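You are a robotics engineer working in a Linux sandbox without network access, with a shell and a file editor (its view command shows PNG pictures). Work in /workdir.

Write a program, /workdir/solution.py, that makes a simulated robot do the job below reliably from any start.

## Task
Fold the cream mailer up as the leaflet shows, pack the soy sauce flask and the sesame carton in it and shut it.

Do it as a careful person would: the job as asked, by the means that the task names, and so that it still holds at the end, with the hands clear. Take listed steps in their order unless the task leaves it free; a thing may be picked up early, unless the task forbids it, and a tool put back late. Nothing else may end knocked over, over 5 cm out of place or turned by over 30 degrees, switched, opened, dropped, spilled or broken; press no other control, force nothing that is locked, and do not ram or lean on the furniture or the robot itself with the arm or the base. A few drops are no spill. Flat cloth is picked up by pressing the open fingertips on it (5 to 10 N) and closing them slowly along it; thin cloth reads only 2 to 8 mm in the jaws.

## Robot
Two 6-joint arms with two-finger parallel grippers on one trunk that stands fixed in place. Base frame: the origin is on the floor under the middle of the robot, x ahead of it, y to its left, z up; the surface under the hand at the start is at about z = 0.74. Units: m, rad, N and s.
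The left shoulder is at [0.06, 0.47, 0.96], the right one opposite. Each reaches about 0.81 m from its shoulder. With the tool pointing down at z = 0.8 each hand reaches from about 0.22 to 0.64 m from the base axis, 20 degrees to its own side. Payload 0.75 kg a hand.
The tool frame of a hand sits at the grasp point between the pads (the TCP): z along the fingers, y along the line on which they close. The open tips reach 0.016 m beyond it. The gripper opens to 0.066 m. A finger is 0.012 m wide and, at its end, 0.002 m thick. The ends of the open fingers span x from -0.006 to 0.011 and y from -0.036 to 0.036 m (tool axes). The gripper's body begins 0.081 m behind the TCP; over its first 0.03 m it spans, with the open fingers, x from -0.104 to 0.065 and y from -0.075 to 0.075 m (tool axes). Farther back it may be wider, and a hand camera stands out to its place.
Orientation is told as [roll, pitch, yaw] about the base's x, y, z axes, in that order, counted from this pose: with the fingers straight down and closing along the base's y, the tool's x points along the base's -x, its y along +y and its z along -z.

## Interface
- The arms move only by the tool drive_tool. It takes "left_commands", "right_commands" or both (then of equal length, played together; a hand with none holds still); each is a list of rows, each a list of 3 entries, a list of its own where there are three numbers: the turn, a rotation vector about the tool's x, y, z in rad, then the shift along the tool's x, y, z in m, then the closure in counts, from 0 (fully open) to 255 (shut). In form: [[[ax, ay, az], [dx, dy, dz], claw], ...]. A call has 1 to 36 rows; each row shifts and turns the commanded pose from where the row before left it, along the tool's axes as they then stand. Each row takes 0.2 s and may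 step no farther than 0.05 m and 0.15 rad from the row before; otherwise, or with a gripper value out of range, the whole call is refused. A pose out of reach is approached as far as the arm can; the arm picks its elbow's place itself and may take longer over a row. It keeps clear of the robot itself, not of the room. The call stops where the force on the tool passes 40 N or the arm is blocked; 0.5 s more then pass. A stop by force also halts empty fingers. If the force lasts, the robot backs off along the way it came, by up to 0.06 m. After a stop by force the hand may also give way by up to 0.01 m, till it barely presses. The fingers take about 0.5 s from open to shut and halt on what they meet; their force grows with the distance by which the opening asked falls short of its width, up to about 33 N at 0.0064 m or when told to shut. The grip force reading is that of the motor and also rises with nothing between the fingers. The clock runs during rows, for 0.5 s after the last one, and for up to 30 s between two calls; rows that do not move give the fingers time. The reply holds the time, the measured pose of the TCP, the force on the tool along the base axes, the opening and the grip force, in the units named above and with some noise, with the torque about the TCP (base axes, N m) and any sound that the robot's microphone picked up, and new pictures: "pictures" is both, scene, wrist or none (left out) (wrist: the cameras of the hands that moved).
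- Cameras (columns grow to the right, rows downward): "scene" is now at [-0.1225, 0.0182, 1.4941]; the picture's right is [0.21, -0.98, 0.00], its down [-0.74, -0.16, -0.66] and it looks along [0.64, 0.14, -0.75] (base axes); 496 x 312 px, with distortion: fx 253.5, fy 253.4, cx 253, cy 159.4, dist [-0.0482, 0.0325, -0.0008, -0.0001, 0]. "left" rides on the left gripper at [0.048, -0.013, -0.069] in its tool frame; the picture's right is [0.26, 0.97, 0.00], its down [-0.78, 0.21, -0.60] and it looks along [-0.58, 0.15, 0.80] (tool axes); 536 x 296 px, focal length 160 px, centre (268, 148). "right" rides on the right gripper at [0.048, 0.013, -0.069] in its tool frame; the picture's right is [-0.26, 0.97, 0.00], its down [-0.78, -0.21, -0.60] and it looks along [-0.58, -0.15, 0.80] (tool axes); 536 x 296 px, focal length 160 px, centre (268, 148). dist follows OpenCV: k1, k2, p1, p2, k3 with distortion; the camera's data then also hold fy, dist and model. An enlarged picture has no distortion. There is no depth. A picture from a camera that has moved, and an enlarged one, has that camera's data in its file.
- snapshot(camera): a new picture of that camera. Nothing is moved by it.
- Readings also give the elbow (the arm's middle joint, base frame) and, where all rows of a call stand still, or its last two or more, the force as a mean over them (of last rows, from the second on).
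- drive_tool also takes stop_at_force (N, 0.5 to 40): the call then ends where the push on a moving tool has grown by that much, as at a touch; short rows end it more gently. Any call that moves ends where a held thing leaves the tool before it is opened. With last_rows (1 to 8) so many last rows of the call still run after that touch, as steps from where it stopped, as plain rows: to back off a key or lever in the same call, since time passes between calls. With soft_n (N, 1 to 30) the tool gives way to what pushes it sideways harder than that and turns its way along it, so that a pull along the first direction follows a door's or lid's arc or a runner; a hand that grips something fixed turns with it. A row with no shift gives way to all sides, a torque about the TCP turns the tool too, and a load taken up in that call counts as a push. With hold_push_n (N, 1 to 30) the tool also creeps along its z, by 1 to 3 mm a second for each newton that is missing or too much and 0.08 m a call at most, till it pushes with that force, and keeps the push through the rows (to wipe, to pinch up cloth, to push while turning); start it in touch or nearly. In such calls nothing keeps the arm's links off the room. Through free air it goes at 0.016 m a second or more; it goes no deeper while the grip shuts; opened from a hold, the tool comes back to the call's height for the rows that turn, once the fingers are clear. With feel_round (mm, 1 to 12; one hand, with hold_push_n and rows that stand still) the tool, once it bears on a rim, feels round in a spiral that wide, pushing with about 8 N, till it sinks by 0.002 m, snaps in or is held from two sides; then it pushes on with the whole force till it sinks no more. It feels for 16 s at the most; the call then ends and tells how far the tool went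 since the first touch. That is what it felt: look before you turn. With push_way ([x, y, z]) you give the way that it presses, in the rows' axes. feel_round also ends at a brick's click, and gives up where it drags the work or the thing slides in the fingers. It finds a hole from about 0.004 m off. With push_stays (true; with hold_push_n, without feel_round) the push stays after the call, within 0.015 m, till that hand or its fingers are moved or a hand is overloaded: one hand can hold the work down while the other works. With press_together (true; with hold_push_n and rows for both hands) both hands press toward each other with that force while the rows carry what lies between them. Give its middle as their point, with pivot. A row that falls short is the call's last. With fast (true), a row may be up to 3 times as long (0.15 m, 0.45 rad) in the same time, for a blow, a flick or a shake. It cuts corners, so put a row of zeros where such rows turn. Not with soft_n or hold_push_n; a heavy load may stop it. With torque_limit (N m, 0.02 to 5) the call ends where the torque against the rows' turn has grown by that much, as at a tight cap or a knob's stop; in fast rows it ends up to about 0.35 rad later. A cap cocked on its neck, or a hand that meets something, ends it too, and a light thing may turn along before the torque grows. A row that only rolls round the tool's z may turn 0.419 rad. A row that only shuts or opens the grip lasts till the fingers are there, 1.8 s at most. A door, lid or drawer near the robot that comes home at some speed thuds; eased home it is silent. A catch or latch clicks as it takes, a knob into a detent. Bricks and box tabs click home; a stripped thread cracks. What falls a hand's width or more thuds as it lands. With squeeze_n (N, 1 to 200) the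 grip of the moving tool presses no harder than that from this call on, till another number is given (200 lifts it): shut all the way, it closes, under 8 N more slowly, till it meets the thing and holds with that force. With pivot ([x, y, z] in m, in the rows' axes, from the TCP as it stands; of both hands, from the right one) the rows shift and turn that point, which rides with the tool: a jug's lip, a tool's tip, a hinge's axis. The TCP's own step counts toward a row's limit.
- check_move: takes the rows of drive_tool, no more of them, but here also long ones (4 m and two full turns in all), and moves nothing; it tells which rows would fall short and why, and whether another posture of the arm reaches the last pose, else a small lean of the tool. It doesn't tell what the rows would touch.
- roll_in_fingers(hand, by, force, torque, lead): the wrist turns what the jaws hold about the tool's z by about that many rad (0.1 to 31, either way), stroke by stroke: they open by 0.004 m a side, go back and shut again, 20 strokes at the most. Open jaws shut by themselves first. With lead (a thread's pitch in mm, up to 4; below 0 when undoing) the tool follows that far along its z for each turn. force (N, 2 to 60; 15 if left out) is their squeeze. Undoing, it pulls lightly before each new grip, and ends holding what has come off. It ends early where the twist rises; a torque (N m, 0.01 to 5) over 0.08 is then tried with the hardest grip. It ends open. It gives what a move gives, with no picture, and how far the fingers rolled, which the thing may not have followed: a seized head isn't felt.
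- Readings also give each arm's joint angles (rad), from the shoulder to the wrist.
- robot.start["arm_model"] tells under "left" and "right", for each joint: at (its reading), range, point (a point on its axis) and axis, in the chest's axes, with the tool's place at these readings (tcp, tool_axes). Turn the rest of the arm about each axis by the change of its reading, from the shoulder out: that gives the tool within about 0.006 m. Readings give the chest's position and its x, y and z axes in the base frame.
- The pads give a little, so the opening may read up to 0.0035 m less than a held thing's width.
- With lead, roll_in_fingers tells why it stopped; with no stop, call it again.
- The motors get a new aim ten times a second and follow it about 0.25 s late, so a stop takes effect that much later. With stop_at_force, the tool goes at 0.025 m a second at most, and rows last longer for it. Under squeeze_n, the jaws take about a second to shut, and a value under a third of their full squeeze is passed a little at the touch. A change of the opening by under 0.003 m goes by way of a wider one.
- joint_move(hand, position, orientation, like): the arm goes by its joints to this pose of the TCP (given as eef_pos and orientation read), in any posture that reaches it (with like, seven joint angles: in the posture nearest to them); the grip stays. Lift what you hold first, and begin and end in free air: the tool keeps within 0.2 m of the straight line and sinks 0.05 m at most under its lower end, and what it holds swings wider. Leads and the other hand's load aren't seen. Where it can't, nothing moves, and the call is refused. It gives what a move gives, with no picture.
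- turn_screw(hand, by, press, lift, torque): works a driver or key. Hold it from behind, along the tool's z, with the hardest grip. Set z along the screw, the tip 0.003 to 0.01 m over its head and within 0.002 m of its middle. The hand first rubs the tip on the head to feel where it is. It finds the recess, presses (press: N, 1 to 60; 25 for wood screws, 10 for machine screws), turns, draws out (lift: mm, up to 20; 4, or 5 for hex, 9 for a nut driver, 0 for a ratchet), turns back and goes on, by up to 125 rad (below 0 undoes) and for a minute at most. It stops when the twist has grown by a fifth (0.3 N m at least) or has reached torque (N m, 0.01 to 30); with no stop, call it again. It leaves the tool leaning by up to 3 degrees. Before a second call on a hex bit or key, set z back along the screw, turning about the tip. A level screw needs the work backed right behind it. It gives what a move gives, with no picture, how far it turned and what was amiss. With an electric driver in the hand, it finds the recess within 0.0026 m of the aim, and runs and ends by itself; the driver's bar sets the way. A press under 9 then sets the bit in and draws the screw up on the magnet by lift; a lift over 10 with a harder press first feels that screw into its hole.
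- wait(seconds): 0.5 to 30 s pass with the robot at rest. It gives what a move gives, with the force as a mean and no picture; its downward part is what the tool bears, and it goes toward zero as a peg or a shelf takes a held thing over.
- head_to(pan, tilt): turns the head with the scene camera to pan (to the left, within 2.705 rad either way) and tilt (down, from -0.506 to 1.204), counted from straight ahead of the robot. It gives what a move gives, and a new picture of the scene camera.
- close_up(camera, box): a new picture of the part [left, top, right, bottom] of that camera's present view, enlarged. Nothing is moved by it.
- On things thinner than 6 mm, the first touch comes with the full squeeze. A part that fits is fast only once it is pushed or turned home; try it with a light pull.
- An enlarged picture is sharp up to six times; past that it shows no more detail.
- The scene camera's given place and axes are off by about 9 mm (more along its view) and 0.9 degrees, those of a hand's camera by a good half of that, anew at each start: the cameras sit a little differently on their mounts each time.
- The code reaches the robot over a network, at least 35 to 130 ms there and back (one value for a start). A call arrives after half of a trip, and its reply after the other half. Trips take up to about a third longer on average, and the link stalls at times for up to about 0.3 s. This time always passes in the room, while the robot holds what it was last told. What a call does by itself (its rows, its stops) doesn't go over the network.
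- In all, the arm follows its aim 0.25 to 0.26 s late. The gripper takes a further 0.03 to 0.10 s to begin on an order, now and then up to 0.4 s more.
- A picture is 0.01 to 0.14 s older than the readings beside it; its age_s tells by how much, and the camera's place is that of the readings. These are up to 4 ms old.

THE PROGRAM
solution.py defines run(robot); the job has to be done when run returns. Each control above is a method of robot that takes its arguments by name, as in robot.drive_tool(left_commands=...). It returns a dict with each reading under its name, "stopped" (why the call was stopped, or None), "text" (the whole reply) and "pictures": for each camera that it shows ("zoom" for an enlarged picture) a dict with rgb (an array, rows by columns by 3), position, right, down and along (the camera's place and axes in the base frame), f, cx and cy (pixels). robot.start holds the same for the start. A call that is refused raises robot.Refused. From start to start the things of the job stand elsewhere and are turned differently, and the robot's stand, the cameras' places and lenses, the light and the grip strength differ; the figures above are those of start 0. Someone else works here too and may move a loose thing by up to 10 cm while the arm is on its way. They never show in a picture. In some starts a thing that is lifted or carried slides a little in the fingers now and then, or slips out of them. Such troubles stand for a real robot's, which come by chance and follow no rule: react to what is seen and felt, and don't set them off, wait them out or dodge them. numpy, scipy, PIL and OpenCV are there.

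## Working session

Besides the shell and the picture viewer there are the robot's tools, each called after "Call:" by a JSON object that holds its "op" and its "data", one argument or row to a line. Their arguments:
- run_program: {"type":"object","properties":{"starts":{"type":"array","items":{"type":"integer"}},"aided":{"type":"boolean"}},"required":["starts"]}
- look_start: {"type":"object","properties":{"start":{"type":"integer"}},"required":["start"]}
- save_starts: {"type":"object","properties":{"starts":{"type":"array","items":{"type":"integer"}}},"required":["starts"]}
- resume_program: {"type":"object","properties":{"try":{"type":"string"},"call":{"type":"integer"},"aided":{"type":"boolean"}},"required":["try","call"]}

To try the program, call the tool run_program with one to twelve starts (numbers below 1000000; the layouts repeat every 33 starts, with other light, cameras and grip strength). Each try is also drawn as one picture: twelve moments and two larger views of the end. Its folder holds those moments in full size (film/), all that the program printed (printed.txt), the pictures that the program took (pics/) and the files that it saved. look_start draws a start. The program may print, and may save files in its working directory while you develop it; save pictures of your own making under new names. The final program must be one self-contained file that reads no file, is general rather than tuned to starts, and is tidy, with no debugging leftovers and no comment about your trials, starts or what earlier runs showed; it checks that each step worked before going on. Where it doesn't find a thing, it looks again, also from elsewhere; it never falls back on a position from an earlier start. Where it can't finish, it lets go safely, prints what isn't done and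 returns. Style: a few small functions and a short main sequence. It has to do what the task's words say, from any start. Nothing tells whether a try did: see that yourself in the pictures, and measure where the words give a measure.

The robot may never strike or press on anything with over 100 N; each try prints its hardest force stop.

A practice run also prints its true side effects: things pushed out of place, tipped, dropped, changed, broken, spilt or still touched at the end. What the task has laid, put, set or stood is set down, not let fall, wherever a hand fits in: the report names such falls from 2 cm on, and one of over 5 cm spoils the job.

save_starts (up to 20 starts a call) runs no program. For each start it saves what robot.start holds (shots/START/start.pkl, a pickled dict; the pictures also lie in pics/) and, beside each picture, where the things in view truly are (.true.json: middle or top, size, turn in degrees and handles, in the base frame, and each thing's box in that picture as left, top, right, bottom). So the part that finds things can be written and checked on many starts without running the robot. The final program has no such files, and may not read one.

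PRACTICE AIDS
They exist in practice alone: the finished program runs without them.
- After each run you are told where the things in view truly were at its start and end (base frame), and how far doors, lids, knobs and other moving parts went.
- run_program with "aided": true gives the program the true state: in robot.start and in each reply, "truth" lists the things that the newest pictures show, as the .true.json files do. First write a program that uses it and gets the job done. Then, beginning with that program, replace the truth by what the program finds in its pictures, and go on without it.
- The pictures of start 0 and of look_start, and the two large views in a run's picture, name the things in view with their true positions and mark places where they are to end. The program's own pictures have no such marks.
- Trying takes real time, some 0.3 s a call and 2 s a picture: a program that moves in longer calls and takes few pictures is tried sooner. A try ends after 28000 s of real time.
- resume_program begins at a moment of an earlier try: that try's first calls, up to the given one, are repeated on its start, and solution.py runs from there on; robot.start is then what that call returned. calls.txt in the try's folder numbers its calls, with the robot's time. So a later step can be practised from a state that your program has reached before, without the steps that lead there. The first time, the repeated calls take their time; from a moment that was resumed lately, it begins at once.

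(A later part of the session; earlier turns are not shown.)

```bash
cd /workdir; cat dev/plan.py dev/main.py dev/pack.py dev/e4.py
```

```text
# ---------------------------------------------------------------- where to work

# What the mailer covers as it is folded: strips that reach so far to the front, the back and the right.
BOX = [(-0.06, 0.06, 0.11)]
WALLS_UP = [(-0.065, 0.065, 0.24)]
HALF_FLAT = WALLS_UP + [(-0.125, 0, 0.15)]
FLAT = HALF_FLAT + [(0, 0.22, 0.15), (0, 0.3, 0.085)]


class Room:
    """The part of the table known to be free: as near and as far as the blank lay, and beside the board with the goods."""

    def __init__(self, blank, board):
        self.near, self.far = apply(blank, [(-0.145, 0, 0), (0.32, 0, 0)])[:, 0]
        self.board = np.array([(*point, TABLE) for point, _ in around(board, 0.01)])

    def beside_board(self, M, strips):
        x, y, _ = apply(np.linalg.inv(M), self.board).T
        return min(np.max([front - x, x - back, -right - y], 0).min() for front, back, right in strips)

    def clearance(self, M, strips):
        ends = M[0, 3] + M[0, 0] * np.array(strips)[:, :2]
        return min(self.beside_board(M, strips), ends.min() - self.near, self.far - ends.max())


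class Stage:
    """A part of the job: the poses on the mailer that the arms must reach, what the mailer covers, and where it is best done."""

    def __init__(self, room, needs, strips, best=None):
        self.room, self.needs, self.strips = room, needs, strips
        self.place = best and self.better(planar(*best))

    def ease(self, M):
        return min(arm.ease(M @ T) for arm, T in self.needs)

    def cost(self, M):
        return 10 * max(0.2 - self.ease(M), 0) ** 2 + 150 * max(0.02 - self.room.clearance(M, self.strips), 0) ** 2

    def better(self, M, pivot=(0, 0, 0), freedom=(1, 1, 1)):
        """A pose near M that is in easy reach and clear, come to by shifts (x, y) and a turn about the pivot, as far as these are free."""
        def moved(x):
            return M @ frame(rz(3 * x[2]), (x[0], x[1], 0) + pivot - rz(3 * x[2]) @ pivot)

        best, pivot = np.zeros(3), np.array(pivot)
        for step, count in ((0.03, 3), (0.015, 1), (0.008, 1), (0.004, 1)):
            grid = itertools.product(*(range(-count * free, count * free + 1) for free in freedom))
            best = min((best + step * np.array(d) for d in grid), key=lambda x: self.cost(moved(x)) + np.linalg.norm(x * (1, 1, 0.9)))
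        return moved(best)

    def approach(self, M, t):
        """The pose at t (0 to 1) on the way from M to this stage's place, which swerves round the board."""
        poses = [shifted(between(M, self.place, t), y * LEFT) for y in np.linspace(0, 0.16 * t * (1 - t), 12)]
        return next((T for T in poses if self.room.beside_board(T, self.strips) > 0.018), poses[-1])


def swing_needs(arm, end, walls):
    return [(arm, ear_grip(end, wall)) for wall in walls]


def ear_needs(arm, end):
    return ([(arm, straddle(ENDS[end] * 0.09, EAR_TIP, 0.05, tilt)) for tilt in (0, 54)] +
            [(arm, shifted(ear_grip(end, 0), (0, 0.045, z))) for z in (0, 0.05)] + swing_needs(arm, end, (0, 30)))


def side_needs(arm, height):
    ears = [shifted(ear_push(arm.name, end, 80, angle), height * UP) for end in ENDS for angle in (-28, 70, 155)]
    rolls = [roll_grip(np.eye(4), arm.name, *angles)[0] for angles in ((34, 14), (91, 50), (89, 145))]
    return [(arm, T) for T in ears + rolls + [wall_grip(np.eye(4), arm.name, 0.04, 0.02)[0]]]


def plan_stages(rig, box):
    L, R, here = *rig.arms, np.eye(4)
    room = Room(box.pose, find_board(rig))
    left = (swing_needs(L, 'front', (80, 120, 165)) + side_needs(L, 0) + [(L, panel_grip(outer, 0, 20)) for outer in (10, 90)] +
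            [(R, tilted(here, tilt) @ lid_grip('right', wall, -12)) for tilt, wall in ((0, 76), (TILT, 90), (0, 104))] + [(R, PANEL_HOLD)])
    rest = ([(R, shifted(seat(z) @ ITEM_GRIP, -0.018 * AHEAD)) for z in (0.014, 0.1)] + [(R, BOX_PIN)] +
            [(arm, wing_grip(here, arm.name, angle)[0]) for arm in rig.arms for angle in (-35, 175)] +
            [(L, flap_grip(angle)) for angle in (0, 130)] + [(L, T) for T in tuck_entry(0)] +
            [(L, tuck_grip(here, *angles)[0]) for angles in ((51, 112), (92, 90, -5))])
    return (Stage(room, ear_needs(L, 'back'), FLAT),
            Stage(room, swing_needs(L, 'back', (80, 120, 165)) + ear_needs(L, 'front'), HALF_FLAT, (0.43, 0.18, -0.26)),
            Stage(room, left, WALLS_UP, (0.39, 0.18, -0.23)),
            Stage(room, side_needs(R, LIFT) + rest, BOX, (0.355, 0.115, 0.23)),
            Stage(room, rest, BOX))

# ---------------------------------------------------------------- the job

TRIES = 5


def attempt(rig, box, step, *details):
    """Do a step. Where it fails, let go and begin it again from a fresh look."""
    for remaining in reversed(range(TRIES)):
        try:
            return step(rig, box, *details)
        except (Failed, rig.robot.Refused) as trouble:
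            print(f'{step.__name__}: {trouble}')
            let_go(rig)
            if not remaining:
                raise


def run(robot):
    rig = Rig(robot)
    to_do = ['folding the mailer', 'packing the flask', 'packing the carton', 'shutting the mailer']
    try:
        for arm in rig.arms:
            park(rig, arm)
        box = Mailer(rig, find_blank(rig))
        for arm in rig.arms:
            attempt(rig, box, calibrate, arm)
        back, front, left, right, rest = attempt(rig, box, plan_stages)
        attempt(rig, box, raise_wall, 'back', back, front)
        attempt(rig, box, raise_wall, 'front', front, left)
        attempt(rig, box, fold_left_ears, left)
        attempt(rig, box, raise_left_side)
        attempt(rig, box, roll_left_side)
        attempt(rig, box, roll_right_side, right.place)
        to_do.pop(0)
        attempt(rig, box, pack, rest, FLASK, CARD, 0.011)
        to_do.pop(0)
        attempt(rig, box, pack, rest, CARTON, CARD + FLASK.height, 0.007)
        to_do.pop(0)
        attempt(rig, box, fold_wings_and_flap, rest)
        attempt(rig, box, shut_lid)
    except (Failed, robot.Refused) as trouble:
        print(f'Not done: {", ".join(to_do)} ({trouble}).')

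# ---------------------------------------------------------------- packing

ITEM_GRIP = tool((0.004, 0, 0.008), lean(27, 0), UP)


def seat(level):
    """Where an item is let go: along the box, this high over the table."""
    return frame(ry(np.radians(-6)) @ rz(np.pi / 2), (0.003, 0, level))


def choose_grip(arm, pose):
    """The grip from either end of an item; the hand leans sideways as far as it must to reach."""
    grips = [(abs(tilt), pose @ frame(rz(end)) @ ITEM_GRIP @ frame(rx(np.radians(tilt))))
             for end in (0, np.pi) for tilt in range(-16, 17, 4)]
    return max(grips, key=lambda g: min(arm.ease(g[1]), arm.ease(shifted(g[1], 0.09 * UP)), 0.25) - 0.008 * g[0] + 0.01 * arm.ease(g[1]))[1]


def holds_item(arm):
    return 0.044 < arm.width < 0.057


def pick(rig, item):
    arm = rig.right
    park(rig, arm)
    pose = item.find(rig)
    grip = choose_grip(arm, pose)
    rig.jump(arm, shifted(grip, (0.12 if arm.ease(shifted(grip, 0.12 * UP)) > 0.03 else 0.09) * UP))
    rig.move({arm: [at(shifted(grip, 0.04 * UP), OPEN)]})
    require(item.lies_at(rig.hand_view(arm), pose) or item.lies_at(close_view(rig, pose), pose), f'the {item.name} is not where it was')
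    rig.move({arm: [shifted(grip, 0.015 * UP), grip]})
    rig.move({arm: PINCH})
    require(holds_item(arm), f'the {item.name} is not in the jaws')
    arm.rest = grip
    rig.move({arm: [shifted(grip, 0.02 * UP), shifted(grip, 0.09 * UP)]})


def way_in(M, level):
    """The way points from beside the box, over its wall and down to where an item is let go."""
    T = M @ seat(level) @ ITEM_GRIP
    over = shifted(T, M[:3, :3] @ (-0.018, 0, 0.095 - level))
    return [shifted(over, -0.15 * M[:3, 1]), over, shifted(T, (0.055 - level) * UP - 0.003 * M[:3, 0]), T]


def put(rig, box, item, level):
    arm = rig.right
    rig.move({arm: way_in(box.look(), level)[:2]})
    way = way_in(box.look(), level)
    require(holds_item(arm), f'the {item.name} slipped')
    rig.move({arm: way[1:]})
    arm.rest = None
    rig.move({arm: [at(opening=min(arm.width + 0.011, OPEN)), at(), at()]})
    rig.move({arm: way[-2::-1]})


def packed(box, item, level):
    """Whether the item's coloured patch shows inside the box."""
    M = box.look()
    cells = np.argwhere(item.coloured(*colour_map(box.picture(0), level + item.height)))
    points = apply(np.linalg.inv(M), np.c_[AREA + CELL * cells, np.full(len(cells), TABLE)])
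    return np.all(np.abs(points[:, :2]) < (0.05, 0.085), 1).sum() * CELL ** 2 > 0.3 * item.patch


def pack(rig, box, stage, item, level, drop):
    """Lay the item in the box at this level; it is let go a little higher."""
    bring_box(rig, box, stage)
    if not packed(box, item, level):
        pick(rig, item)
        put(rig, box, item, level + drop)
        require(packed(box, item, level), f'the {item.name} is not in the mailer')


# ---------------------------------------------------------------- shutting

WALL = 88
BOX_PIN = tool((-0.033, -0.0895, 0.071), lean(62, 90), UP)
TUCK = ((4, 50), (12, 50), (20, 50), (28, 52), (35, 56), (39, 70), (42, 85),      # the angles of the lid and the flap
        (45, 98), (48, 108), (51, 112), (56, 112), (60, 112), (64, 111), (68, 108))


def wing_grip(M, side, angle, out=0.0, up=0.0):
    """The hand at a lid wing that is folded by this angle: one finger on the wing, the other behind the lid."""
    s = SIDES[side]
    panels = folded({'back': WALL, side + ' wing': angle})
    front = apply(panels[side + ' wing'], (0.194, s * 0.128, -np.interp(angle, (40, 100), (0.003, 0))))
    back = apply(panels['lid'], (0.194, 0, -np.interp(angle, (0, 60, 110, 150), (0, 0.012, 0.008, 0))))
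    opening = max(back[0] - front[0], SHUT)
    return at(M @ tool(front + (opening / 2, s * out, up), lean(68, -s * 90), UP), opening)


def fold_wing(rig, box, arm):
    """Fold a wing flat against the lid and keep both in the jaws."""
    M, side = box.pose, arm.name
    rig.move({arm: [wing_grip(M, side, -35, 0.07, 0.03), wing_grip(M, side, -35), wing_grip(M, side, -10)]})
    rig.insist(arm, [wing_grip(M, side, angle) for angle in range(15, 151, 15)])
    arm.bias = 0.0
    rig.move({arm: [at(), wing_grip(M, side, 165), wing_grip(M, side, 175), *PINCH]})
    require(0.0045 < arm.width < 0.012, f'the {side} wing is not folded')
    box.expect({side + ' wing': 102}, lock=True)


def flap_grip(flap):
    return folded({'back': WALL, 'flap': flap})['flap'] @ tool((0.273, 0.06, CARD / 2), -LEFT, AHEAD)


def crease_flap(rig, box):
    arm, M, start = rig.left, box.pose, box.bend('flap')
    grip = M @ flap_grip(start)
    rig.move({arm: [at(backed(grip, 0.1), OPEN), backed(grip, 0.045), grip, *PINCH]})
    require(arm.width > PINCHED, 'the flap is not in the jaws')
    rig.move({arm: [M @ flap_grip(angle) for angle in range(10, 131, 15) if angle > start]})
    require(arm.width > PINCHED, 'the flap slipped')
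    rig.move({arm: [M @ flap_grip(angle) for angle in (110, 90, 70)] + [at(opening=0.035), at(), backed(M @ flap_grip(70), 0.1)]})
    box.expect({'flap': 63})
    box.look('flap', held=True)
    require(box['flap'] > 50, 'the flap is not folded')


def fold_wings_and_flap(rig, box, stage):
    """One hand holds the lid while the other folds."""
    L, R = rig.arms
    box.look()
    if box['flap'] < 50:
        bring_box(rig, box, stage)
    take_lid(rig, box, L, WALL)
    rig.move({L: [at(press=10), at(press=20)]})
    box.look(held=True)
    fold_wing(rig, box, R)
    rig.move({L: leave_lid(L), R: [at(press=10), at(press=20)]})
    box.look(held=True)
    if box['flap'] < 50:
        crease_flap(rig, box)
    fold_wing(rig, box, L)
    rig.move({arm: [at(press=0)] + [wing_grip(box.pose, arm.name, angle) for angle in (160, 140, 120, 100, 80)] +
              [wing_grip(box.pose, arm.name, 80, 0.08, 0.02)] for arm in rig.arms})


def tuck_grip(M, lid, flap, tilt=None):
    """The left hand astride the lid's front crease: one finger on the flap, the other on the lid.

    With a tilt given, the jaws are open and only the finger on the lid is placed."""
    panels = folded({'back': np.interp(lid, (0, 15), (85, 91)), 'lid': lid, 'flap': flap})
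    front, back = apply(panels['flap'], (0.2756, 0, 0)), apply(panels['lid'], (0.2076, 0, 0))
    span = back - front
    opening = OPEN if tilt is not None else min(np.linalg.norm(span), OPEN)
    tilt = np.arctan2(span[2], span[0]) if tilt is None else np.radians(tilt)
    hand = tool((-opening / 2, 0, 0), lean(np.interp(np.degrees(tilt), (-45, 0), (46, 5)), -90), LEFT)
    return at(M @ frame(ry(-tilt), back) @ hand, opening)


def tuck_entry(lid):
    """The left hand's way round the lid's edge, to where it stands astride the front crease."""
    start = tuck_grip(np.eye(4), max(lid - 9, -4), 45)[0]
    behind = shifted(backed(start, 0.04), 0.01 * UP)
    return [shifted(behind, (0, 0.15, 0.03)), behind, start]


def tuck_flap(rig, box):
    """Bring the lid down, squeezing the flap in behind the front wall. A lid that came down too far with the flap outside is first raised."""
    arm, M, lid = rig.left, box.pose, box.bend('lid')
    rig.move({arm: [at(M @ T, OPEN) for T in tuck_entry(lid)]})
    rig.insist(arm, [tuck_grip(M, *angles) for angles in TUCK if angles[0] > (lid if lid > 62 else min(lid, 38))])
    arm.bias = 0.0
    rig.move({arm: [tuck_grip(M, 70, 98), tuck_grip(M, 71, 0, 18)]})


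def shut_lid(rig, box):
    """The right hand pins the box by a wall while the left one tucks the flap in; then that hand presses the lid home."""
    L, R = rig.arms
    box.look('lid')
    rig.touch(R, hover(rig, box, R, shifted(BOX_PIN, (0, -0.04, 0.04)), 0.03) @ BOX_PIN)
    rig.move({R: [at(press=10), at(press=20)]})
    M = box.look()
    tuck_flap(rig, box)
    rig.move({L: [tuck_grip(M, 76, 0, 10)], R: [at(press=0), shifted(R.aim, -0.05 * M[:3, 1] + 0.03 * UP)]})
    rig.move({L: [tuck_grip(M, lid, 90, tilt) for lid, tilt in ((82, 3), (88, -3), (92, -5))] + [at(press=5)]})
    box.expect({'back': 90.5, 'lid': 91, 'flap': 88})
    rig.wait(8)
    rig.move({L: [at(shifted(L.aim, 0.03 * UP), press=0), shifted(L.aim, 0.12 * UP)]})
    for arm in rig.arms:
        park(rig, arm)
    box.look('lid')
    require(box['lid'] > 85, 'the lid is not shut')

def once(key):
    if key in G: return False
    G[key] = 1; log('@@ inject', key); return True
def mode(): return G.setdefault('mode', int(abs(G['rig'].robot.start['left_eef_pos'][0]) * 1e4) % 4)
def away(T, d=0.07):
    a = np.random.default_rng(int(G['t'] * 10)).uniform(0, 6.28)
    return shifted(T, d * np.array([np.cos(a), np.sin(a), 0])) @ frame(rz(0.2))
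_rls = raise_left_side
def raise_left_side(rig, box):
    _rls(rig, box)
    require(not once('side again'), 'injected')
_take_lid = take_lid
def take_lid(rig, box, arm, wall):
    if once('lid ' + arm.name): box.pose = away(box.pose, 0.04)
    return _take_lid(rig, box, arm, wall)
_cf = crease_flap
def crease_flap(rig, box):
    _cf(rig, box)
    require(not once('after flap'), 'injected')
@wrap(Rig, 'insist')
def _(old, self, arm, path):
    if sys._getframe(2).f_code.co_name == 'tuck_flap' and once('tuck'):
        n = (5, 8, 11, 14)[mode()]; log('  tuck stops after', n); old(self, arm, path[:n]); raise Failed('injected')
    old(self, arm, path)
```

```bash
cd /workdir; cat dev/vision.py dev/track.py dev/goods.py dev/calib.py
```

```text
# ---------------------------------------------------------------- cameras

class Camera:
    """A picture with the pose and lens that it was taken with."""

    def __init__(self, picture, pose=None):
        self.rgb = picture['rgb']
        self.size = np.array(self.rgb.shape[1::-1])
        self.focal = np.array([picture['f'], picture.get('fy', picture['f'])])
        self.centre = np.array([picture['cx'], picture['cy']])
        self.dist = picture.get('dist')
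        axes = np.column_stack([picture['right'], picture['down'], picture['along']])
        self.pose = frame(Rotation.from_matrix(axes).as_matrix(), picture['position']) if pose is None else pose

    def project(self, points, pose=None):
        pose = self.pose if pose is None else pose
        d = (np.asarray(points, float) - pose[:3, 3]) @ pose[:3, :3]
        xy = d[..., :2] / np.maximum(d[..., 2:], 0.01)
        if self.dist is not None:
            r2 = np.minimum((xy ** 2).sum(-1, keepdims=True), 3)
            xy = xy * (1 + self.dist[0] * r2 + self.dist[1] * r2 ** 2)
        return xy * self.focal + self.centre

    def sees(self, pixels, margin=3):
        return np.all((pixels > margin) & (pixels < self.size - 1 - margin), -1)

    def sample(self, pixels):
        return cv2.remap(self.rgb.astype(np.float32), np.float32(pixels), None, cv2.INTER_LINEAR)


def edge_normals(camera, pose, points, tangents, outward):
    """The pixels of points on edges, and the edges' outward normals in the picture."""
    pixels = camera.project(points, pose)
    along = camera.project(points + 0.001 * tangents, pose) - pixels
    normals = along[:, ::-1] * (-1, 1) / np.maximum(np.linalg.norm(along, axis=1, keepdims=True), 1e-9)
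    return pixels, normals * np.sign(((camera.project(points + 0.001 * outward, pose) - pixels) * normals).sum(1, keepdims=True))


def find_edges(camera, pose, points, tangents, outward, reach):
    """Where the card's bright edge lies near each model point: pixels, their normals, and which were found."""
    pixels, normals = edge_normals(camera, pose, points, tangents, outward)
    steps = np.arange(-reach - 3, reach + 3.01, 0.5)
    colours = camera.sample(pixels[:, None] + steps[None, :, None] * normals[:, None])
    drop = cv2.GaussianBlur(colours[:, :-2, 2] - colours[:, 2:, 2], (5, 1), 1.0)
    k, i = drop[:, 5:-5].argmax(1) + 5, np.arange(len(points))
    before, peak, after = drop[i, k - 1], drop[i, k], drop[i, k + 1]
    offset = steps[k + 1] + 0.5 * np.clip(0.5 * (before - after) / np.minimum(before - 2 * peak + after, -1e-6), -1, 1)
    found = pixels + offset[:, None] * normals
    beyond = colours[i, np.minimum(k + 7, len(steps) - 1)].max(1)
    return found, normals, (peak > 10) & (beyond > 45) & camera.sees(found)


def flat_rim(T):
    """The flat blank's edge points, their tangents and outward normals, for the mailer pose T."""
    points = apply(T, [(*p, CARD) for _, p, _ in RIM])
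    outward = np.array([(*n, 0) for _, _, n in RIM]) @ T[:3, :3].T
    return points, np.cross(UP, outward), outward


def fit_rim(cameras, model, x, spread, reaches):
    """Adjust the parameters x so that the model's edges lie on those in the pictures.

    model(x) gives, for each picture, the camera's pose and the edge points, tangents and normals.
    Returns x and, for each picture, how many points fit."""
    origin = np.array(x, float)
    for reach in reaches:
        found = [find_edges(c, *m, reach) for c, m in zip(cameras, model(x))]

        def misses(x):
            return [((c.project(m[1][ok], m[0]) - pixels[ok]) * normals[ok]).sum(1)
                    for c, m, (pixels, normals, ok) in zip(cameras, model(x), found)]

        def costs(x):
            miss = np.concatenate(misses(x)) / (reach / 5)
            return np.r_[np.sign(miss) * np.sqrt(np.log1p(miss ** 2)), (x - origin) / spread]

        x = least_squares(costs, x, x_scale=spread, max_nfev=8).x
    return x, [int((np.abs(m) < 0.8).sum()) for m in misses(x)]


def nudged(pose, x):
    return frame(turn(x[3:6]) @ pose[:3, :3], pose[:3, 3] + x[:3])


def locate_camera(camera, mailer):
    """The pose of a hand camera that sees the flat blank, and how many edge points fit it."""
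    rim, best = flat_rim(mailer), (0, camera.pose)
    for guess in np.r_[np.zeros((1, 3)), 0.06 * np.eye(3), -0.06 * np.eye(3)]:
        x, (count,) = fit_rim([camera], lambda x: [(nudged(camera.pose, x), *rim)], np.r_[0, 0, 0, guess],
                              np.array([0.01] * 3 + [0.04] * 3), (20, 12, 8, 5, 3, 2))
        if count > best[0]:
            best = count, nudged(camera.pose, x)
    return best


# ---------------------------------------------------------------- following the mailer as it is folded

def make_layout():
    """The flat blank as a map, a cell a millimetre: the number of the panel there, or 0."""
    layout = np.zeros((800, 800), np.uint8)
    for number, outline in [*enumerate((panel[3] for panel in PANELS.values()), 1), *((0, slot) for slot in SLOTS)]:
        cv2.fillPoly(layout, [np.int32(np.round(16 * (1000 * np.array(outline)[:, ::-1] + 400)))], number, shift=4)
    return layout


LAYOUT = make_layout()


def first_hits(eye, points, frames):
    """Along the ray from the eye through each point: where card is first met (1 at the point), and how well that face is lit."""
    depth, light = np.full(len(points), np.inf), np.full(len(points), -1.0)
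    for number, name in enumerate(PANELS, 1):
        origin, ends = (apply(np.linalg.inv(frames[name]), p) for p in (eye, points))
        t = (CARD * (origin[2] > 0) - origin[2]) / (ends[:, 2] - origin[2])
        cells = np.clip(np.round(1000 * (origin + t[:, None] * (ends - origin)) + 400), 0, 799).astype(int)
        nearer = (LAYOUT[cells[:, 0], cells[:, 1]] == number) & (t > 0) & (t < depth)
        depth[nearer], light[nearer] = t[nearer], np.sign(origin[2]) * frames[name][2, 2]
    return depth, light


class Outline:
    """The edges that a camera sees on the mailer in about this state, each with its brighter side inward."""

    def __init__(self, camera, M, angles):
        frames, eye = folded(angles), apply(np.linalg.inv(M), camera.pose[:3, 3])
        self.panels, flat, normals = (np.array(column) for column in zip(*EDGES))
        facing = {name: apply(np.linalg.inv(T), eye) for name, T in frames.items()}
        sight = np.array([facing[name] for name in self.panels])
        self.points, self.normals = np.c_[flat, CARD * (sight[:, 2] > 0)], np.c_[normals, np.zeros(len(flat))]
        points, _, outward = self.at(np.eye(4), angles)
        (depth, inside), (beyond, outside) = (first_hits(eye, points + d * outward, frames) for d in (-0.002, 0.003))
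        slant = ((sight - self.points) * self.normals).sum(1)
        darker = outside > inside
        keep = ((np.abs(depth - 1) < 0.002) & (np.abs(inside - outside) > 0.45) & (np.abs(sight[:, 2]) > 0.2 * np.abs(slant)) &
                (beyond > np.where(darker, 1.02, 0.995)) & ((inside > 0.4) | (points[:, 2] > 0.01)))
        self.points[darker & (slant > 0), 2] = CARD - self.points[darker & (slant > 0), 2]
        self.points += 0.001 * self.normals * np.char.endswith(self.panels, 'top')[:, None]
        self.normals[darker] *= -1
        self.panels, self.points, self.normals = self.panels[keep], self.points[keep], self.normals[keep]

    def at(self, M, angles):
        """The points, their tangents and outward normals."""
        frames = folded(angles)
        T = M @ np.array([frames[name] for name in self.panels])
        points, tangents, outward = (np.einsum('nij,nj->ni', T[:, :3, :3], v) for v in (self.points, np.cross(UP, self.normals), self.normals))
        return points + T[:, :3, 3], tangents, outward


class Contrast:
    """The edges in a picture, blurred for a search in steps of this size near this point. Its darkest `floor` percent count as plain."""

    def __init__(self, camera, point, step, floor=0):
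        self.camera, self.step = camera, step
        span = step * camera.focal[0] / np.linalg.norm(point - camera.pose[:3, 3])
        blue = camera.rgb[..., 2].astype(np.float32)
        blue = np.log(np.maximum(blue, np.percentile(blue, floor)) + 15)
        slopes = np.dstack(np.gradient(cv2.GaussianBlur(blue, (0, 0), 0.6 * span))[::-1])
        self.slopes = slopes / (np.linalg.norm(slopes, axis=2, keepdims=True) + 0.07 / span)

    def match(self, edges, shifts=np.zeros((1, 3))):
        """How well each edge point is borne out (-1 to 1), for each of the shifts."""
        pixels = np.float32(self.camera.project(edges[0] + shifts[:, None]))
        return -(cv2.remap(self.slopes, pixels, None, cv2.INTER_LINEAR) * edge_normals(self.camera, self.camera.pose, *edges)[1]).sum(2)

    def search(self, edges_at, pose, reach, sweep, radius):
        """The best match on a grid around the pose, for a thing of this radius, and the pose there."""
        grid = np.arange(-round(reach / self.step), round(reach / self.step) + 1) * self.step
        shifts = np.array([(x, y, 0) for x in grid for y in grid])
        found = []
        for angle in np.linspace(-sweep, sweep, 2 * int(radius * sweep / self.step) + 1):
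            T = pose @ frame(rz(angle))
            scores = self.match(edges_at(T), shifts).mean(1)
            found.append((scores.max(), shifted(T, shifts[scores.argmax()])))
        return max(found, key=lambda match: match[0])


def fit_mailer(camera, M, angles, loose, held):
    """Adjust the pose and the loose creases to the picture. Returns them and the share of edge points that fit."""
    def state(x):
        return nudged(M, x), {**angles, **dict(zip(loose, x[6:]))}

    x, height = np.r_[np.zeros(6), [angles[name] for name in loose]], M[2, 3]
    give = 1 if held else 0.01
    spread = np.r_[0.002, 0.002, 0.001 * give, 0.01 * give, 0.01 * give, 0.02, [2.0] * len(loose)]
    for reaches in ((8, 5), (4, 3, 2)):
        outline = Outline(camera, *state(x))
        x, (count,) = fit_rim([camera], lambda x: [(camera.pose, *outline.at(*state(x)))], x, spread, reaches)
    M, angles = state(x)
    pixels, normals = edge_normals(camera, camera.pose, *outline.at(M, angles))
    clear = camera.sees(pixels) & (camera.sample(np.stack([pixels - 2 * normals, pixels + 2 * normals], 1))[..., 0].min(1) > 45)
    return frame(rz(heading_of(M)), (*M[:2, 3], height)), angles, count / max(clear.sum(), 60)


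def scan_crease(contrast, M, angles, name):
    """The angle of one crease that best explains the picture."""
    def score(angle):
        state = {**angles, name: angle}
        return (contrast.match(Outline(contrast.camera, M, state).at(M, state)) - 0.2).sum() + 3 * (angle == angles[name])

    step = 2.5 if name in ('back', 'lid') else 5
    return max([angles[name], *np.arange(-10, 116, step)], key=score)


class Mailer:
    """What is known of the mailer: its pose, and the angles of the creases that have been bent."""

    def __init__(self, rig, pose):
        self.rig, self.pose, self.angles, self.locked = rig, pose, {}, set()

    def __getitem__(self, crease):
        return self.angles.get(crease, 0)

    def bend(self, crease):
        """The crease's angle, or 0 where that is too small to be told from flat."""
        return self[crease] * (self[crease] > 15)

    def expect(self, angles=(), pose=None, lock=False):
        """Take note of what a step should have brought about. Locked creases are no longer measured."""
        self.angles.update(angles)
        self.locked.update(angles if lock else ())
        self.pose = self.pose if pose is None else pose

    def picture(self, margin):
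        corners = [(x, y, z) for x in (-0.1 - margin, 0.1 + margin) for y in (-0.2 - margin, 0.2 + margin) for z in (0, 0.2)]
        return self.rig.zoom(apply(self.pose, corners), 0)

    def locate(self, camera, reach, sweep, step, doubtful, held):
        angles = {**dict.fromkeys(doubtful, 0), **self.angles}
        contrast, outline = Contrast(camera, self.pose[:3, 3], step, 35), Outline(camera, self.pose, angles)
        _, pose = contrast.search(lambda T: outline.at(T, angles), self.pose, reach, sweep, 0.12)
        for name in doubtful:
            angles[name] = scan_crease(contrast, pose, angles, name)
        return fit_mailer(camera, pose, angles, [name for name in angles if name not in self.locked], held)

    def look(self, *doubtful, held=False):
        """Find the mailer anew, near its last place or else farther off. The doubtful creases may stand at any angle."""
        for enough in (0.6, 0.52, 0.44):
            pose, angles, share = self.locate(self.picture(0), 0.021, 0.13, 0.003, doubtful, held)
            if share > enough:
                self.pose, self.angles = pose, angles
                return pose
            self.pose, self.angles, _ = self.locate(self.picture(0.1), 0.13, 0.6, 0.006, doubtful, held)
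        raise Failed('the mailer was lost from sight')

# ---------------------------------------------------------------- finding the goods

BOARD = 0.008
AREA, AREA_SIZE, CELL = np.array([0.17, -0.55]), (0.58, 0.85), 0.003


def colour_map(camera, height):
    """The table from above: its brightness and its log green/red and blue/green, each against the wood's."""
    view, seen = top_view(camera, AREA, AREA_SIZE, CELL, TABLE + height)
    logs = np.log(view + 4)
    colours = np.dstack([logs[..., 0], np.diff(logs)])
    wooden = seen & (colours[..., 1] < -0.09) & (colours[..., 2] < -0.2)
    return (colours - np.median(colours[wooden], 0)).transpose(2, 0, 1)


def find_board(rig):
    """The corners of the yellow board."""
    bright, green, blue = colour_map(rig.view(), BOARD)
    yellow = cv2.morphologyEx(np.uint8((bright > -0.5) & (green > 0.025) & (blue < -0.08)), cv2.MORPH_OPEN, np.ones((3, 3)))
    count, labels, stats, _ = cv2.connectedComponentsWithStats(cv2.dilate(yellow, np.ones((15, 15))))
    require(count > 1, 'the board was not found')
    cells = np.argwhere(yellow & (labels == 1 + stats[1:, cv2.CC_STAT_AREA].argmax()))
    return AREA + CELL * cv2.boxPoints(cv2.minAreaRect(np.float32(cells)))


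def close_view(rig, pose):
    return rig.zoom(apply(pose, [(-0.09, 0, 0), (0.09, 0, 0)]))


class Item:
    """A flat thing with a white label and a patch of strong colour. Its frame: origin under its middle, x along it."""

    def __init__(self, name, outline, label, height, coloured, patch, off_middle):
        self.name, self.height = name, height
        self.coloured, self.patch, self.off_middle = coloured, patch, off_middle       # the patch's colour test, its area and how far out it lies
        self.outline, self.label = ([np.c_[v, np.zeros(len(v))] for v in zip(*around(loop, 0.005))] for loop in (outline, label))

    def edges(self, camera, T):
        """Its edge points as the camera sees them, with their tangents and their normals toward the darker side."""
        points, normals = self.outline
        far = ((apply(np.linalg.inv(T), camera.pose[:3, 3]) - points) * normals).sum(1) < 0
        points = np.r_[points + np.outer(np.where(far, self.height - 0.002, 0.002), UP), self.label[0] + self.height * UP]
        normals = np.r_[-normals, self.label[1]] @ T[:3, :3].T
        return apply(T, points), np.cross(UP, normals), normals

    def match(self, camera, pose, reach, sweep):
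        """How well it matches the picture (0 to 1) at its best pose near the given one, and that pose."""
        for step in (0.003, 0.001):
            score, pose = Contrast(camera, pose[:3, 3], step).search(lambda T: self.edges(camera, T), pose, reach, sweep, 0.05)
            reach, sweep = 0.004, 0.1
        return score, pose

    def lies_at(self, camera, pose):
        score, seen = self.match(camera, pose, 0.018, 0.2)
        return score > 0.26 and gap(seen, pose)[0] < 0.009

    def spots(self, camera):
        """The three places where its colour shows most."""
        patches = cv2.GaussianBlur(np.float32(self.coloured(*colour_map(camera, BOARD + self.height))), (0, 0), 0.008 / CELL)
        for _ in range(3):
            row, column = np.unravel_index(patches.argmax(), patches.shape)
            cv2.circle(patches, (int(column), int(row)), int(0.06 / CELL), 0, -1)
            yield shifted(planar(*(AREA + CELL * np.array([row, column])), 0), BOARD * UP)

    def find(self, rig):
        """Its pose on the board or on the table. Where the scene camera does not show it, the right hand's camera looks from above."""
        board = find_board(rig)
        for place in (None, (0.36, -0.28), (0.45, -0.15), (0.33, -0.1)):
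            if place:
                rig.jump(rig.right, tool((*place, 0.95), lean(27, 60), UP))
            wide = rig.hand_view(rig.right) if place else rig.view()
            for spot in self.spots(wide):
                camera = wide if place else close_view(rig, spot)
                score, pose = self.match(camera, spot, self.off_middle, np.pi)
                if not within(board, pose[:2, 3]):
                    score, pose = self.match(camera, levelled(pose), 0.015, 0.1)
                if score > 0.33:
                    return pose
        raise Failed(f'the {self.name} was not found')


def red(bright, green, blue):
    return (bright > -0.7) & (green < -0.3) & (blue > -0.2)


def orange(bright, green, blue):
    return (bright > -0.3) & (green < -0.04) & (blue < -0.17)


FLASK = Item('soy sauce flask', whole([(-0.0595, 0.024), (0.03, 0.024), (0.03, 0.008), (0.0595, 0.01)]),
             rectangle(-0.048, -0.0185, 0.016, 0.0185), 0.022, red, 0.00035, 0.063)
CARTON = Item('sesame carton', rectangle(-0.0425, -0.026, 0.0425, 0.026),
              [(-0.0095 + 0.018 * np.cos(a), -0.018 * np.sin(a)) for a in np.arange(20) * np.pi / 10], 0.02, orange, 0.0042, 0.045)

# ---------------------------------------------------------------- finding the blank, calibrating

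def top_view(camera, corner, size, pixel, height):
    """The picture laid out on a level plane: rows run along x, columns along y, from `corner`."""
    x, y = np.meshgrid(*(c + np.arange(0, s, pixel) for c, s in zip(corner, size)), indexing='ij')
    pixels = camera.project(np.dstack([x, y, np.full_like(x, height)]))
    return camera.sample(pixels), camera.sees(pixels, 0)


def search_blank(camera, pixel=0.004, radius=0.34):
    """The flat blank's best rough pose in a wide picture."""
    corner = np.array([-0.2, -0.8])
    view, seen = top_view(camera, corner, (1.3, 1.7), pixel, TABLE + CARD)
    bright = np.log(np.maximum(view[..., 2], 0.45 * np.percentile(view[seen][:, 2], 97)))
    best = -np.inf, None
    for heading in np.radians(np.arange(-90, 91, 2)):
        points, _, outward = flat_rim(planar(radius, radius, heading))
        kernel = np.zeros((int(2 * radius / pixel),) * 2, np.float32)
        for sign in (1, -1):
            np.add.at(kernel, tuple(np.round((points - sign * 0.006 * outward)[:, :2] / pixel).astype(int).T), sign)
        score = cv2.matchTemplate(np.float32(bright), kernel, cv2.TM_CCORR)
        if score.max() > best[0]:
            best = score.max(), planar(*(corner + radius + pixel * np.array(np.unravel_index(score.argmax(), score.shape))), heading)
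    return best[1]


def find_blank(rig):
    """Aim the head at the blank and find its pose. It then serves to correct the scene camera's tilt and height."""
    for glance in (None, (0.4, 0.1), (0.4, 0.4), (0.4, -0.2)):
        if glance:
            rig.turn_head(np.array([*glance, TABLE]))
        rig.turn_head(search_blank(rig.view())[:3, 3] - 0.1 * LEFT)
        wide = rig.scene
        M = search_blank(wide)
        x, _ = fit_rim([wide], lambda x: [(wide.pose, *flat_rim(planar(*x)))], np.r_[M[:2, 3], heading_of(M)],
                       np.array([0.01, 0.01, 0.03]), (5, 3, 2))
        M, rim = planar(*x), flat_rim(planar(*x))
        x, (count,) = fit_rim([rig.zoom(rim[0])], lambda x: [(nudged(wide.pose, x), *rim)], np.zeros(6),
                              np.array([0.01] * 3 + [0.02] * 3), (8, 5, 3, 2))
        if count > 0.5 * len(RIM):
            wide.pose = nudged(wide.pose, x)
            return M
    raise Failed('the flat mailer was not found')


def viewpoints(arm, M):
    """Varied poses from which the hand's camera sees the blank."""
    centre = M[:3, 3]
    toward = unit((centre - arm.shoulder) * (1, 1, 0))
    across = np.cross(UP, toward)
    for pitch, sway, roll, height in ((0.1, 0, 0, 0.10), (0.2, 0.5, -1.2, 0.07), (0.0, -0.5, 1.2, 0.07), (0.5, 0.45, 1.5, 0.07),
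                                      (0.5, -0.45, -1.5, 0.07), (-0.2, 0, 0.7, 0.13), (0.35, 0, -0.5, 0.06)):
        along = unit(np.tan(pitch) * toward + np.tan(sway) * across - UP)
        poses = [tool(centre + height * UP + out * toward, along, rz(roll) @ -toward) for out in np.arange(0.04, -0.4, -0.01)]
        yield from [T for T in poses if arm.postures(shifted(T, 0.03 * toward))][:1]


def calibrate(rig, box, arm):
    """Find the arm's joint zeros and its camera's seat from pictures of the flat blank."""
    M, views = box.look(), []
    for T in list(viewpoints(arm, M)):
        rig.jump(arm, T)
        camera = rig.hand_view(arm)
        count, pose = locate_camera(camera, M)
        if count > 60:
            views.append((arm.q, pose))
    park(rig, arm)
    require(len(views) >= 4, f'the {arm.name} hand does not see the mailer')
    require(gap(M, box.look())[0] < 0.002, 'the mailer was moved')
    spread = np.r_[np.radians([1.5, 1, 1, 4, 2, 4]), [0.01] * 3, [0.004] * 3, [0.01] * 3]

    def costs(errors):
        misses = [np.linalg.inv(pose) @ arm.camera_at(q, errors) for q, pose in views]
        return np.concatenate([np.r_[m[:3, 3] / 0.0006, rotvec(m[:3, :3]) / 0.003] for m in misses] + [errors / spread])

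    fit = least_squares(costs, np.zeros(15), x_scale=spread, loss='soft_l1')
    require(np.median(np.abs(fit.fun)) < 1.5, f'the {arm.name} hand\'s pictures do not agree')
    arm.errors = fit.x
    arm.aim = arm.pose
```

```bash
cd /workdir; cat dev/dbg.py dev/dry.py; cat p.sh v.py; ls runs | tail -20; ls /tmp/*.py
```

```text
import pickle, sys, time, traceback
np.set_printoptions(precision=4, suppress=True, linewidth=200)
LOG, DATA, G = [], [], {}
say = print
SHOW = {'draw_blank', 'roll', 'put', 'shut_lid', 'tuck_flap', 'take_wall', 'fold_right_ears', 'bring_box'}
def log(*a):
    with open('log.txt', 'a') as f: say(*a, file=f)
def print(*a):
    log('##', *a); say(len(LOG), *[str(x)[:110] for x in a])
def short(n):
    return ''.join(w[0] for w in n.split()) if ' ' in n else n[:2] if n in ('lid', 'flap') else n[0]
def panel_name(n):
    return n[13:].replace('wall top', 'top').replace(' wall', '').replace('lid wing', 'wing').replace('tuck flap', 'flap')
PIV = {'cream mailer': (0, 0), 'cream mailer front wall': (-0.059, 0), 'cream mailer back wall': (0.059, 0), 'cream mailer left outer wall': (0, 0.0982), 'cream mailer right outer wall': (0, -0.0982)}
def true_pose(truth):
    th = {t['name']: t for t in truth}
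    if 'cream mailer' not in th: return None
    a = np.array([PIV[n] for n in PIV if n in th]); b = np.array([th[n].get('pivot', th[n]['centre'])[:2] for n in PIV if n in th])
    a0, b0 = a - a.mean(0), b - b.mean(0)
    h = np.arctan2((a0[:, 0] * b0[:, 1] - a0[:, 1] * b0[:, 0]).sum(), (a0 * b0).sum())
    if len(a) < 3: h = np.radians(th['cream mailer']['yaw'] + 90)
    return planar(*(b.mean(0) - rz(h)[:2, :2] @ a.mean(0)), h)
def where(depth=2):
    f = sys._getframe(depth)
    while f.f_code.co_name in ('touch', 'insist', 'try_move', '<listcomp>', '<genexpr>', 'check_ear', 'hover'): f = f.f_back
    return f.f_code.co_name, f.f_lineno
def keep(label, cam, more='', **k):
    rig, box = G['rig'], G.get('box'); truth = G.get('truth') or []; s = ''
    if box:
        T = true_pose(truth); inv = np.linalg.inv(box.pose)
        if T is not None:
            if 'W' not in G: G['W'] = box.pose @ np.linalg.inv(T)
            d = inv @ G['W'] @ T
            s = ' d=%.0f,%.0f,%.1f t%.0f' % (*d[:2, 3] * 1000, np.degrees(heading_of(d)), next(t['tilt'] for t in truth if t['name'] == 'cream mailer'))
        old = G.setdefault('now', {})
        for t in truth:
            if 'now' in t and abs(t['now'] - old.get(t['name'], 0)) > 3.5: s += ' %s=%.0f' % (short(panel_name(t['name'])), t['now']); old[t['name']] = t['now']
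        s += ' | ' + ' '.join('%s%d,%d,%d w%.1f' % (a.name[0].upper(), *(1000 * (inv @ a.pose)[:3, 3]).round(), 1000 * a.width) for a in rig.arms if np.abs((inv @ a.pose)[1, 3]) < 0.26)
    log(len(LOG), label, '%.0fs' % G.get('t', 0), s, more, G.pop('heard', ''))
    LOG.append(dict(label=label, cam=dict(cam.__dict__), M=box and box.pose, angles=box and dict(box.angles), truth=truth, W=G.get('W'), hands=[(a.pose, a.width, a.side) for a in rig.arms], **k))
class Spy:
    def __init__(self, robot): self.robot, self.start, self.Refused = robot, robot.start, robot.Refused
    def __getattr__(self, name):
        def call(**k):
            r = getattr(self.robot, name)(**k)
            if r.get('pictures'): G['truth'] = r.get('truth')
            G['t'] = r.get('t', G.get('t', 0))
            if r.get('stopped'): log('  STOP', re.sub(r'stopped in |hand|stops so far.*', '', r['stopped'])[:70])
            G['heard'] = G.get('heard', '') + ' '.join(re.findall('heard:.*', r['text']))
            return r
        return call
def wrap(cls, name):
    def deco(f):
        old = getattr(cls, name); setattr(cls, name, lambda self, *a, **k: f(old, self, *a, **k))
    return deco
@wrap(Rig, '__init__')
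def _(old, self, robot): old(self, Spy(robot)); G.clear(); G['rig'] = self
@wrap(Mailer, '__init__')
def _(old, self, *a): old(self, *a); G['box'] = self
@wrap(Mailer, 'locate')
def _(old, self, cam, *a):
    r = old(self, cam, *a); G['cam'], G['share'] = cam, r[2]
    if r[2] < 0.55 or a[0] > 0.1: keep('relocate', cam, 'fit %.2f' % r[2], found=r)
    return r
@wrap(Mailer, 'look')
def _(old, self, *a, **k):
    r = old(self, *a, **k)
    true = {panel_name(t['name']): t['now'] for t in G.get('truth') or [] if 'now' in t}
    keep('LOOK %s:%d' % where(3), G['cam'], 'fit %.2f ' % G['share'] + ' '.join('%s?%.0f' % (short(n), v) for n, v in self.angles.items() if n in a or abs(true.get(n, v) - v) > 4)); return r
@wrap(Item, 'match')
def _(old, self, cam, *a):
    score, T = r = old(self, cam, *a); t = next((t for t in G.get('truth') or [] if t['name'] == self.name), None); s = ''
    if t:
        d = np.linalg.inv(G['W'] @ frame(rz(np.radians(t['yaw'] + 90)), t['centre'])) @ T
        s = 'err %.0f,%.0f,%.0f z%.3f t%.0f' % (*1000 * d[:2, 3], np.degrees(heading_of(d)), t['foot_top_z'][0], t['tilt'])
    keep('%s %s' % (self.name[-6:], where(3)[0]), cam, '%.2f %s' % (score, s), item=T); return r
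@wrap(Rig, 'move')
def _(old, self, *a, **k):
    name, line = where(3)
    try: old(self, *a, **k)
    except Failed:
        keep('FAILED %s:%d' % (name, line), G['box'].picture(0)); raise
    if name in SHOW and sys._getframe(2).f_code.co_name not in ('insist', 'touch'): keep('%s:%d' % (name, line), G['box'].picture(0))
@wrap(Rig, 'note')
def _(old, self, reply):
    old(self, reply)
    for a in self.arms: DATA.append((a.name, a.command.copy(), a.q.copy(), np.array(reply[a.name + '_ft_force']), reply[a.name + '_torque'], a.press, a.lead.copy(), a.width, G.get('t')))
    return reply
_better = Stage.better
def better(self, *a):
    M = _better(self, *a)
    log('  place', M[:2, 3].round(3), np.degrees(heading_of(M)).round(), 'ease %.2f clear %.3f' % (self.ease(M), self.room.clearance(M, self.strips)), 'from %.2f' % self.ease(a[0])); return M
Stage.better = better
_let_go = let_go
def let_go(rig):
    if 'box' in G: keep('before let_go', G['box'].picture(0))
    _let_go(rig)
_run = run
def run(robot):
    try: _run(robot)
    except Exception as e:
        log(traceback.format_exc()); say('CRASH', repr(e)[:100], [f.name for f in traceback.extract_tb(e.__traceback__)][2:])
    pickle.dump(LOG, open('log.pkl', 'wb')); pickle.dump(DATA, open('data.pkl', 'wb'))
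_raise_ear = raise_ear
def raise_ear(rig, box, end, dip):
    r = _raise_ear(rig, box, end, dip); log('  bite', dip, r, '%.1f' % (1000 * [d[7] for d in DATA if d[0] == 'left'][-2])); return r
"offline dry run of solution.py (built WITHOUT dbg) on seen layouts: kinematics only.  python3 dev/dry.py [-v] layouts..."
import sys,pickle,json,glob,itertools
import numpy as np
exec(open('/workdir/solution.py').read())
args=sys.argv[1:]; V=bool(args and args[0]=='-v' and args.pop(0))
LAY=pickle.load(open('/workdir/dev/layouts.pkl','rb'))
def tag():
    f=sys._getframe(2)
    while f.f_code.co_name in('move','touch','insist','<listcomp>','play'): f=f.f_back
    return f.f_code.co_name
_t=Arm.target
def target(self,T,o,p):
    last=self.posture(self.aim); r=_t(self,T,o,p); q=self.posture(T)
    if np.abs(q-last).max()>0.45: print('!! fast joint',tag(),self.name,np.degrees(q).round())
    TRACE.append((self.name,T,o,q,tag())); return r
Arm.target=target
def play(self,rows,**kw):
    self.clicks+=2; n=max(len(r) for r in rows.values()); CLOCK[0]+=0.2*n+0.6*np.ceil(n/36)
    for a in rows:
        for t in rows[a]:
            r=a.row(*t)
            if np.linalg.norm(r[0])>0.15 or np.linalg.norm(r[1])>0.05: print('!! long row',tag(),a.name,np.linalg.norm(r[0]),np.linalg.norm(r[1]))
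        a.q=a.posture(a.aim); a.width=a.opening or (0.05 if tag() in('pick','put') else 0.008)
    if V: print('  %.0fs'%CLOCK[0],tag(),*[np.degrees(a.q).round().astype(int) for a in self.arms])
Rig.play=play
def jump(self,arm,T):
    arm.q=arm.posture(T); arm.command=arm.q; arm.aim=T; CLOCK[0]+=2.5
Rig.jump=jump
Rig.wait=lambda self,s: CLOCK.__setitem__(0,CLOCK[0]+s)
Rig.hand_view=lambda self,a: None
class Fake:
    class Refused(Exception): pass
Mailer.look=lambda self,*a,**k: self.pose
def calibrate(*a): pass
def find_blank(rig):
    m=l['cream mailer']; return planar(*m['centre'][:2],np.radians(m['yaw']+90))
def find_board(rig):
    f,c=l['soy sauce flask'],l['sesame carton']
    return apply(planar(*(np.add(f['centre'],c['centre'])/2)[:2],np.radians(f['yaw']-3)),[(*p,0) for p in rectangle(-.085,-.085,.085,.085)])[:,:2]
def true_item(n): return frame(rz(np.radians(l[n]['yaw']+90)),(*l[n]['centre'][:2],0.748))
Item.find=lambda self,rig: true_item(self.name)
Item.match=lambda self,cam,pose,*a: (1,pose)
flip=itertools.cycle((False,True))
def packed(*a): return next(flip)
_better = Stage.better
def better(self, *a):
    M = _better(self, *a)
    print('  %d,%d,%d e%.2f c%d' % (*1000*M[:2, 3], np.degrees(heading_of(M)), self.ease(M), 1000*self.room.clearance(M,self.strips)),end=''); return M
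Stage.better = better
_cg=choose_grip
def choose_grip(arm,pose):
    g=_cg(arm,pose); print('  grip tilt %.0f e%.2f'%(np.degrees(np.arcsin(g[2,1])),arm.ease(shifted(g,0.09*UP))),end=''); return g
corners=np.array(list(itertools.product((-0.028,0.028),(-0.075,0.075),(-0.097,-0.125)))+list(itertools.product((-0.104,),(-0.024,0.024),(-0.1,-0.15)))+list(itertools.product((0.065,),(-0.03,0.03),(-0.083,-0.115)))+list(itertools.product((-0.035,0.035),(-0.035,0.035),(-0.24,))))
for n in (map(int,args) if args else LAY):
    l=LAY[n]; TRACE=[]; CLOCK=[0.0]
    r=Fake(); r.start=pickle.load(open(f'/workdir/shots/{n}/start.pkl','rb'))
    print('==',n,end=''); A={k:Arm(k,r.start) for k in SIDES}
    run(r); print(' least', sorted({(round(min(A[nm].ease(T) for nm,T,o,q,g in TRACE if g==tg),2),tg) for tg in {t[4] for t in TRACE}})[:3],end=''); print('  time %.0f'%CLOCK[0])
    seen=set()
    for nm,T,o,q,tg in TRACE:
        P=apply(T,corners)
        if P[:,2].min()<TABLE+0.004 and (tg,nm,'t') not in seen: seen.add((tg,nm,'t')); print('!! table',tg,nm,round(P[:,2].min()-TABLE,3))
        if ((P[:,0]<0.19)&(P[:,2]<0.845)).any() and (tg,nm,'p') not in seen: seen.add((tg,nm,'p')); print('!! platform',tg,nm)
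        for it,size in ((FLASK.name,(.119,.05)),(CARTON.name,(.085,.052))):
            d=apply(np.linalg.inv(true_item(it)),np.r_[P,T[None,:3,3]])
            if nm=='right' and tg not in('pick','put','shut_lid') and ((np.abs(d[:,:2])<np.array(size)/2+0.02).all(1)&(d[:,2]<0.035)).any() and (tg,it) not in seen: seen.add((tg,it)); print('!! near',it,tg)
#!/bin/bash
r=${1:-$(ls -td runs/* | head -1)}
cut -c1-${W:-200} $r/log.txt | sed -E -e 's/  +/ /g' -e 's/\[ /[/g' -e 's/heard: //' | sed -n "${2:-1},${3:-\$}p"
"view log pictures: v.py run [o] idx...  (o = overlay of the model's edges)"
import sys
exec(open('/workdir/dev/tv.py').read())
a=sys.argv[1:]; run=a.pop(0); ov=bool(a and a[0]=='o' and a.pop(0))
LOG=pickle.load(open(run+'/log.pkl','rb')); ims=[]
for i in map(int,a):
    e=LOG[i]; cam=cam_of(e)
    if ov:
        M,ang=e['found'][:2] if 'found' in e else (e['M'],e['angles'])
        ims.append(picture(cam,M,ang,f"{i} {e['label']}",k=1.3 if len(a)>1 else 2))
    else:
        img=cam.rgb[...,::-1].copy(); cv2.putText(img,f"{i} {e['label']}",(3,14),0,0.5,(0,0,255),1); ims.append(img)
H=max(i.shape[0] for i in ims); W=max(i.shape[1] for i in ims)
ims=[np.pad(i,((0,H-i.shape[0]),(0,W-i.shape[1]),(0,0))) for i in ims]
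sheet(ims,3 if len(ims)>4 and not ov else min(2,len(ims)))
065_start1007
065_start1009
065_start1027
066_start204
066_start238
066_start4
067_start204
067_start42
067_start51
067_start7
068_start204
068_start36
068_start42
068_start45
068_start49
068_start7
069_start10
069_start3
069_start5
069_start8
/tmp/an.py
/tmp/an2.py
/tmp/an3.py
/tmp/ang.py
/tmp/back.py
/tmp/bite.py
/tmp/c.py
/tmp/d.py
/tmp/d2.py
/tmp/d3.py
/tmp/e.py
/tmp/f.py
/tmp/g.py
/tmp/g1.py
/tmp/g2.py
/tmp/h.py
/tmp/it.py
/tmp/k.py
/tmp/l.py
/tmp/latch.py
/tmp/lay.py
/tmp/m.py
/tmp/m1.py
/tmp/n.py
/tmp/o.py
/tmp/pin.py
/tmp/pin2.py
/tmp/pk.py
/tmp/push.py
/tmp/s.py
/tmp/s1.py
/tmp/t.py
```

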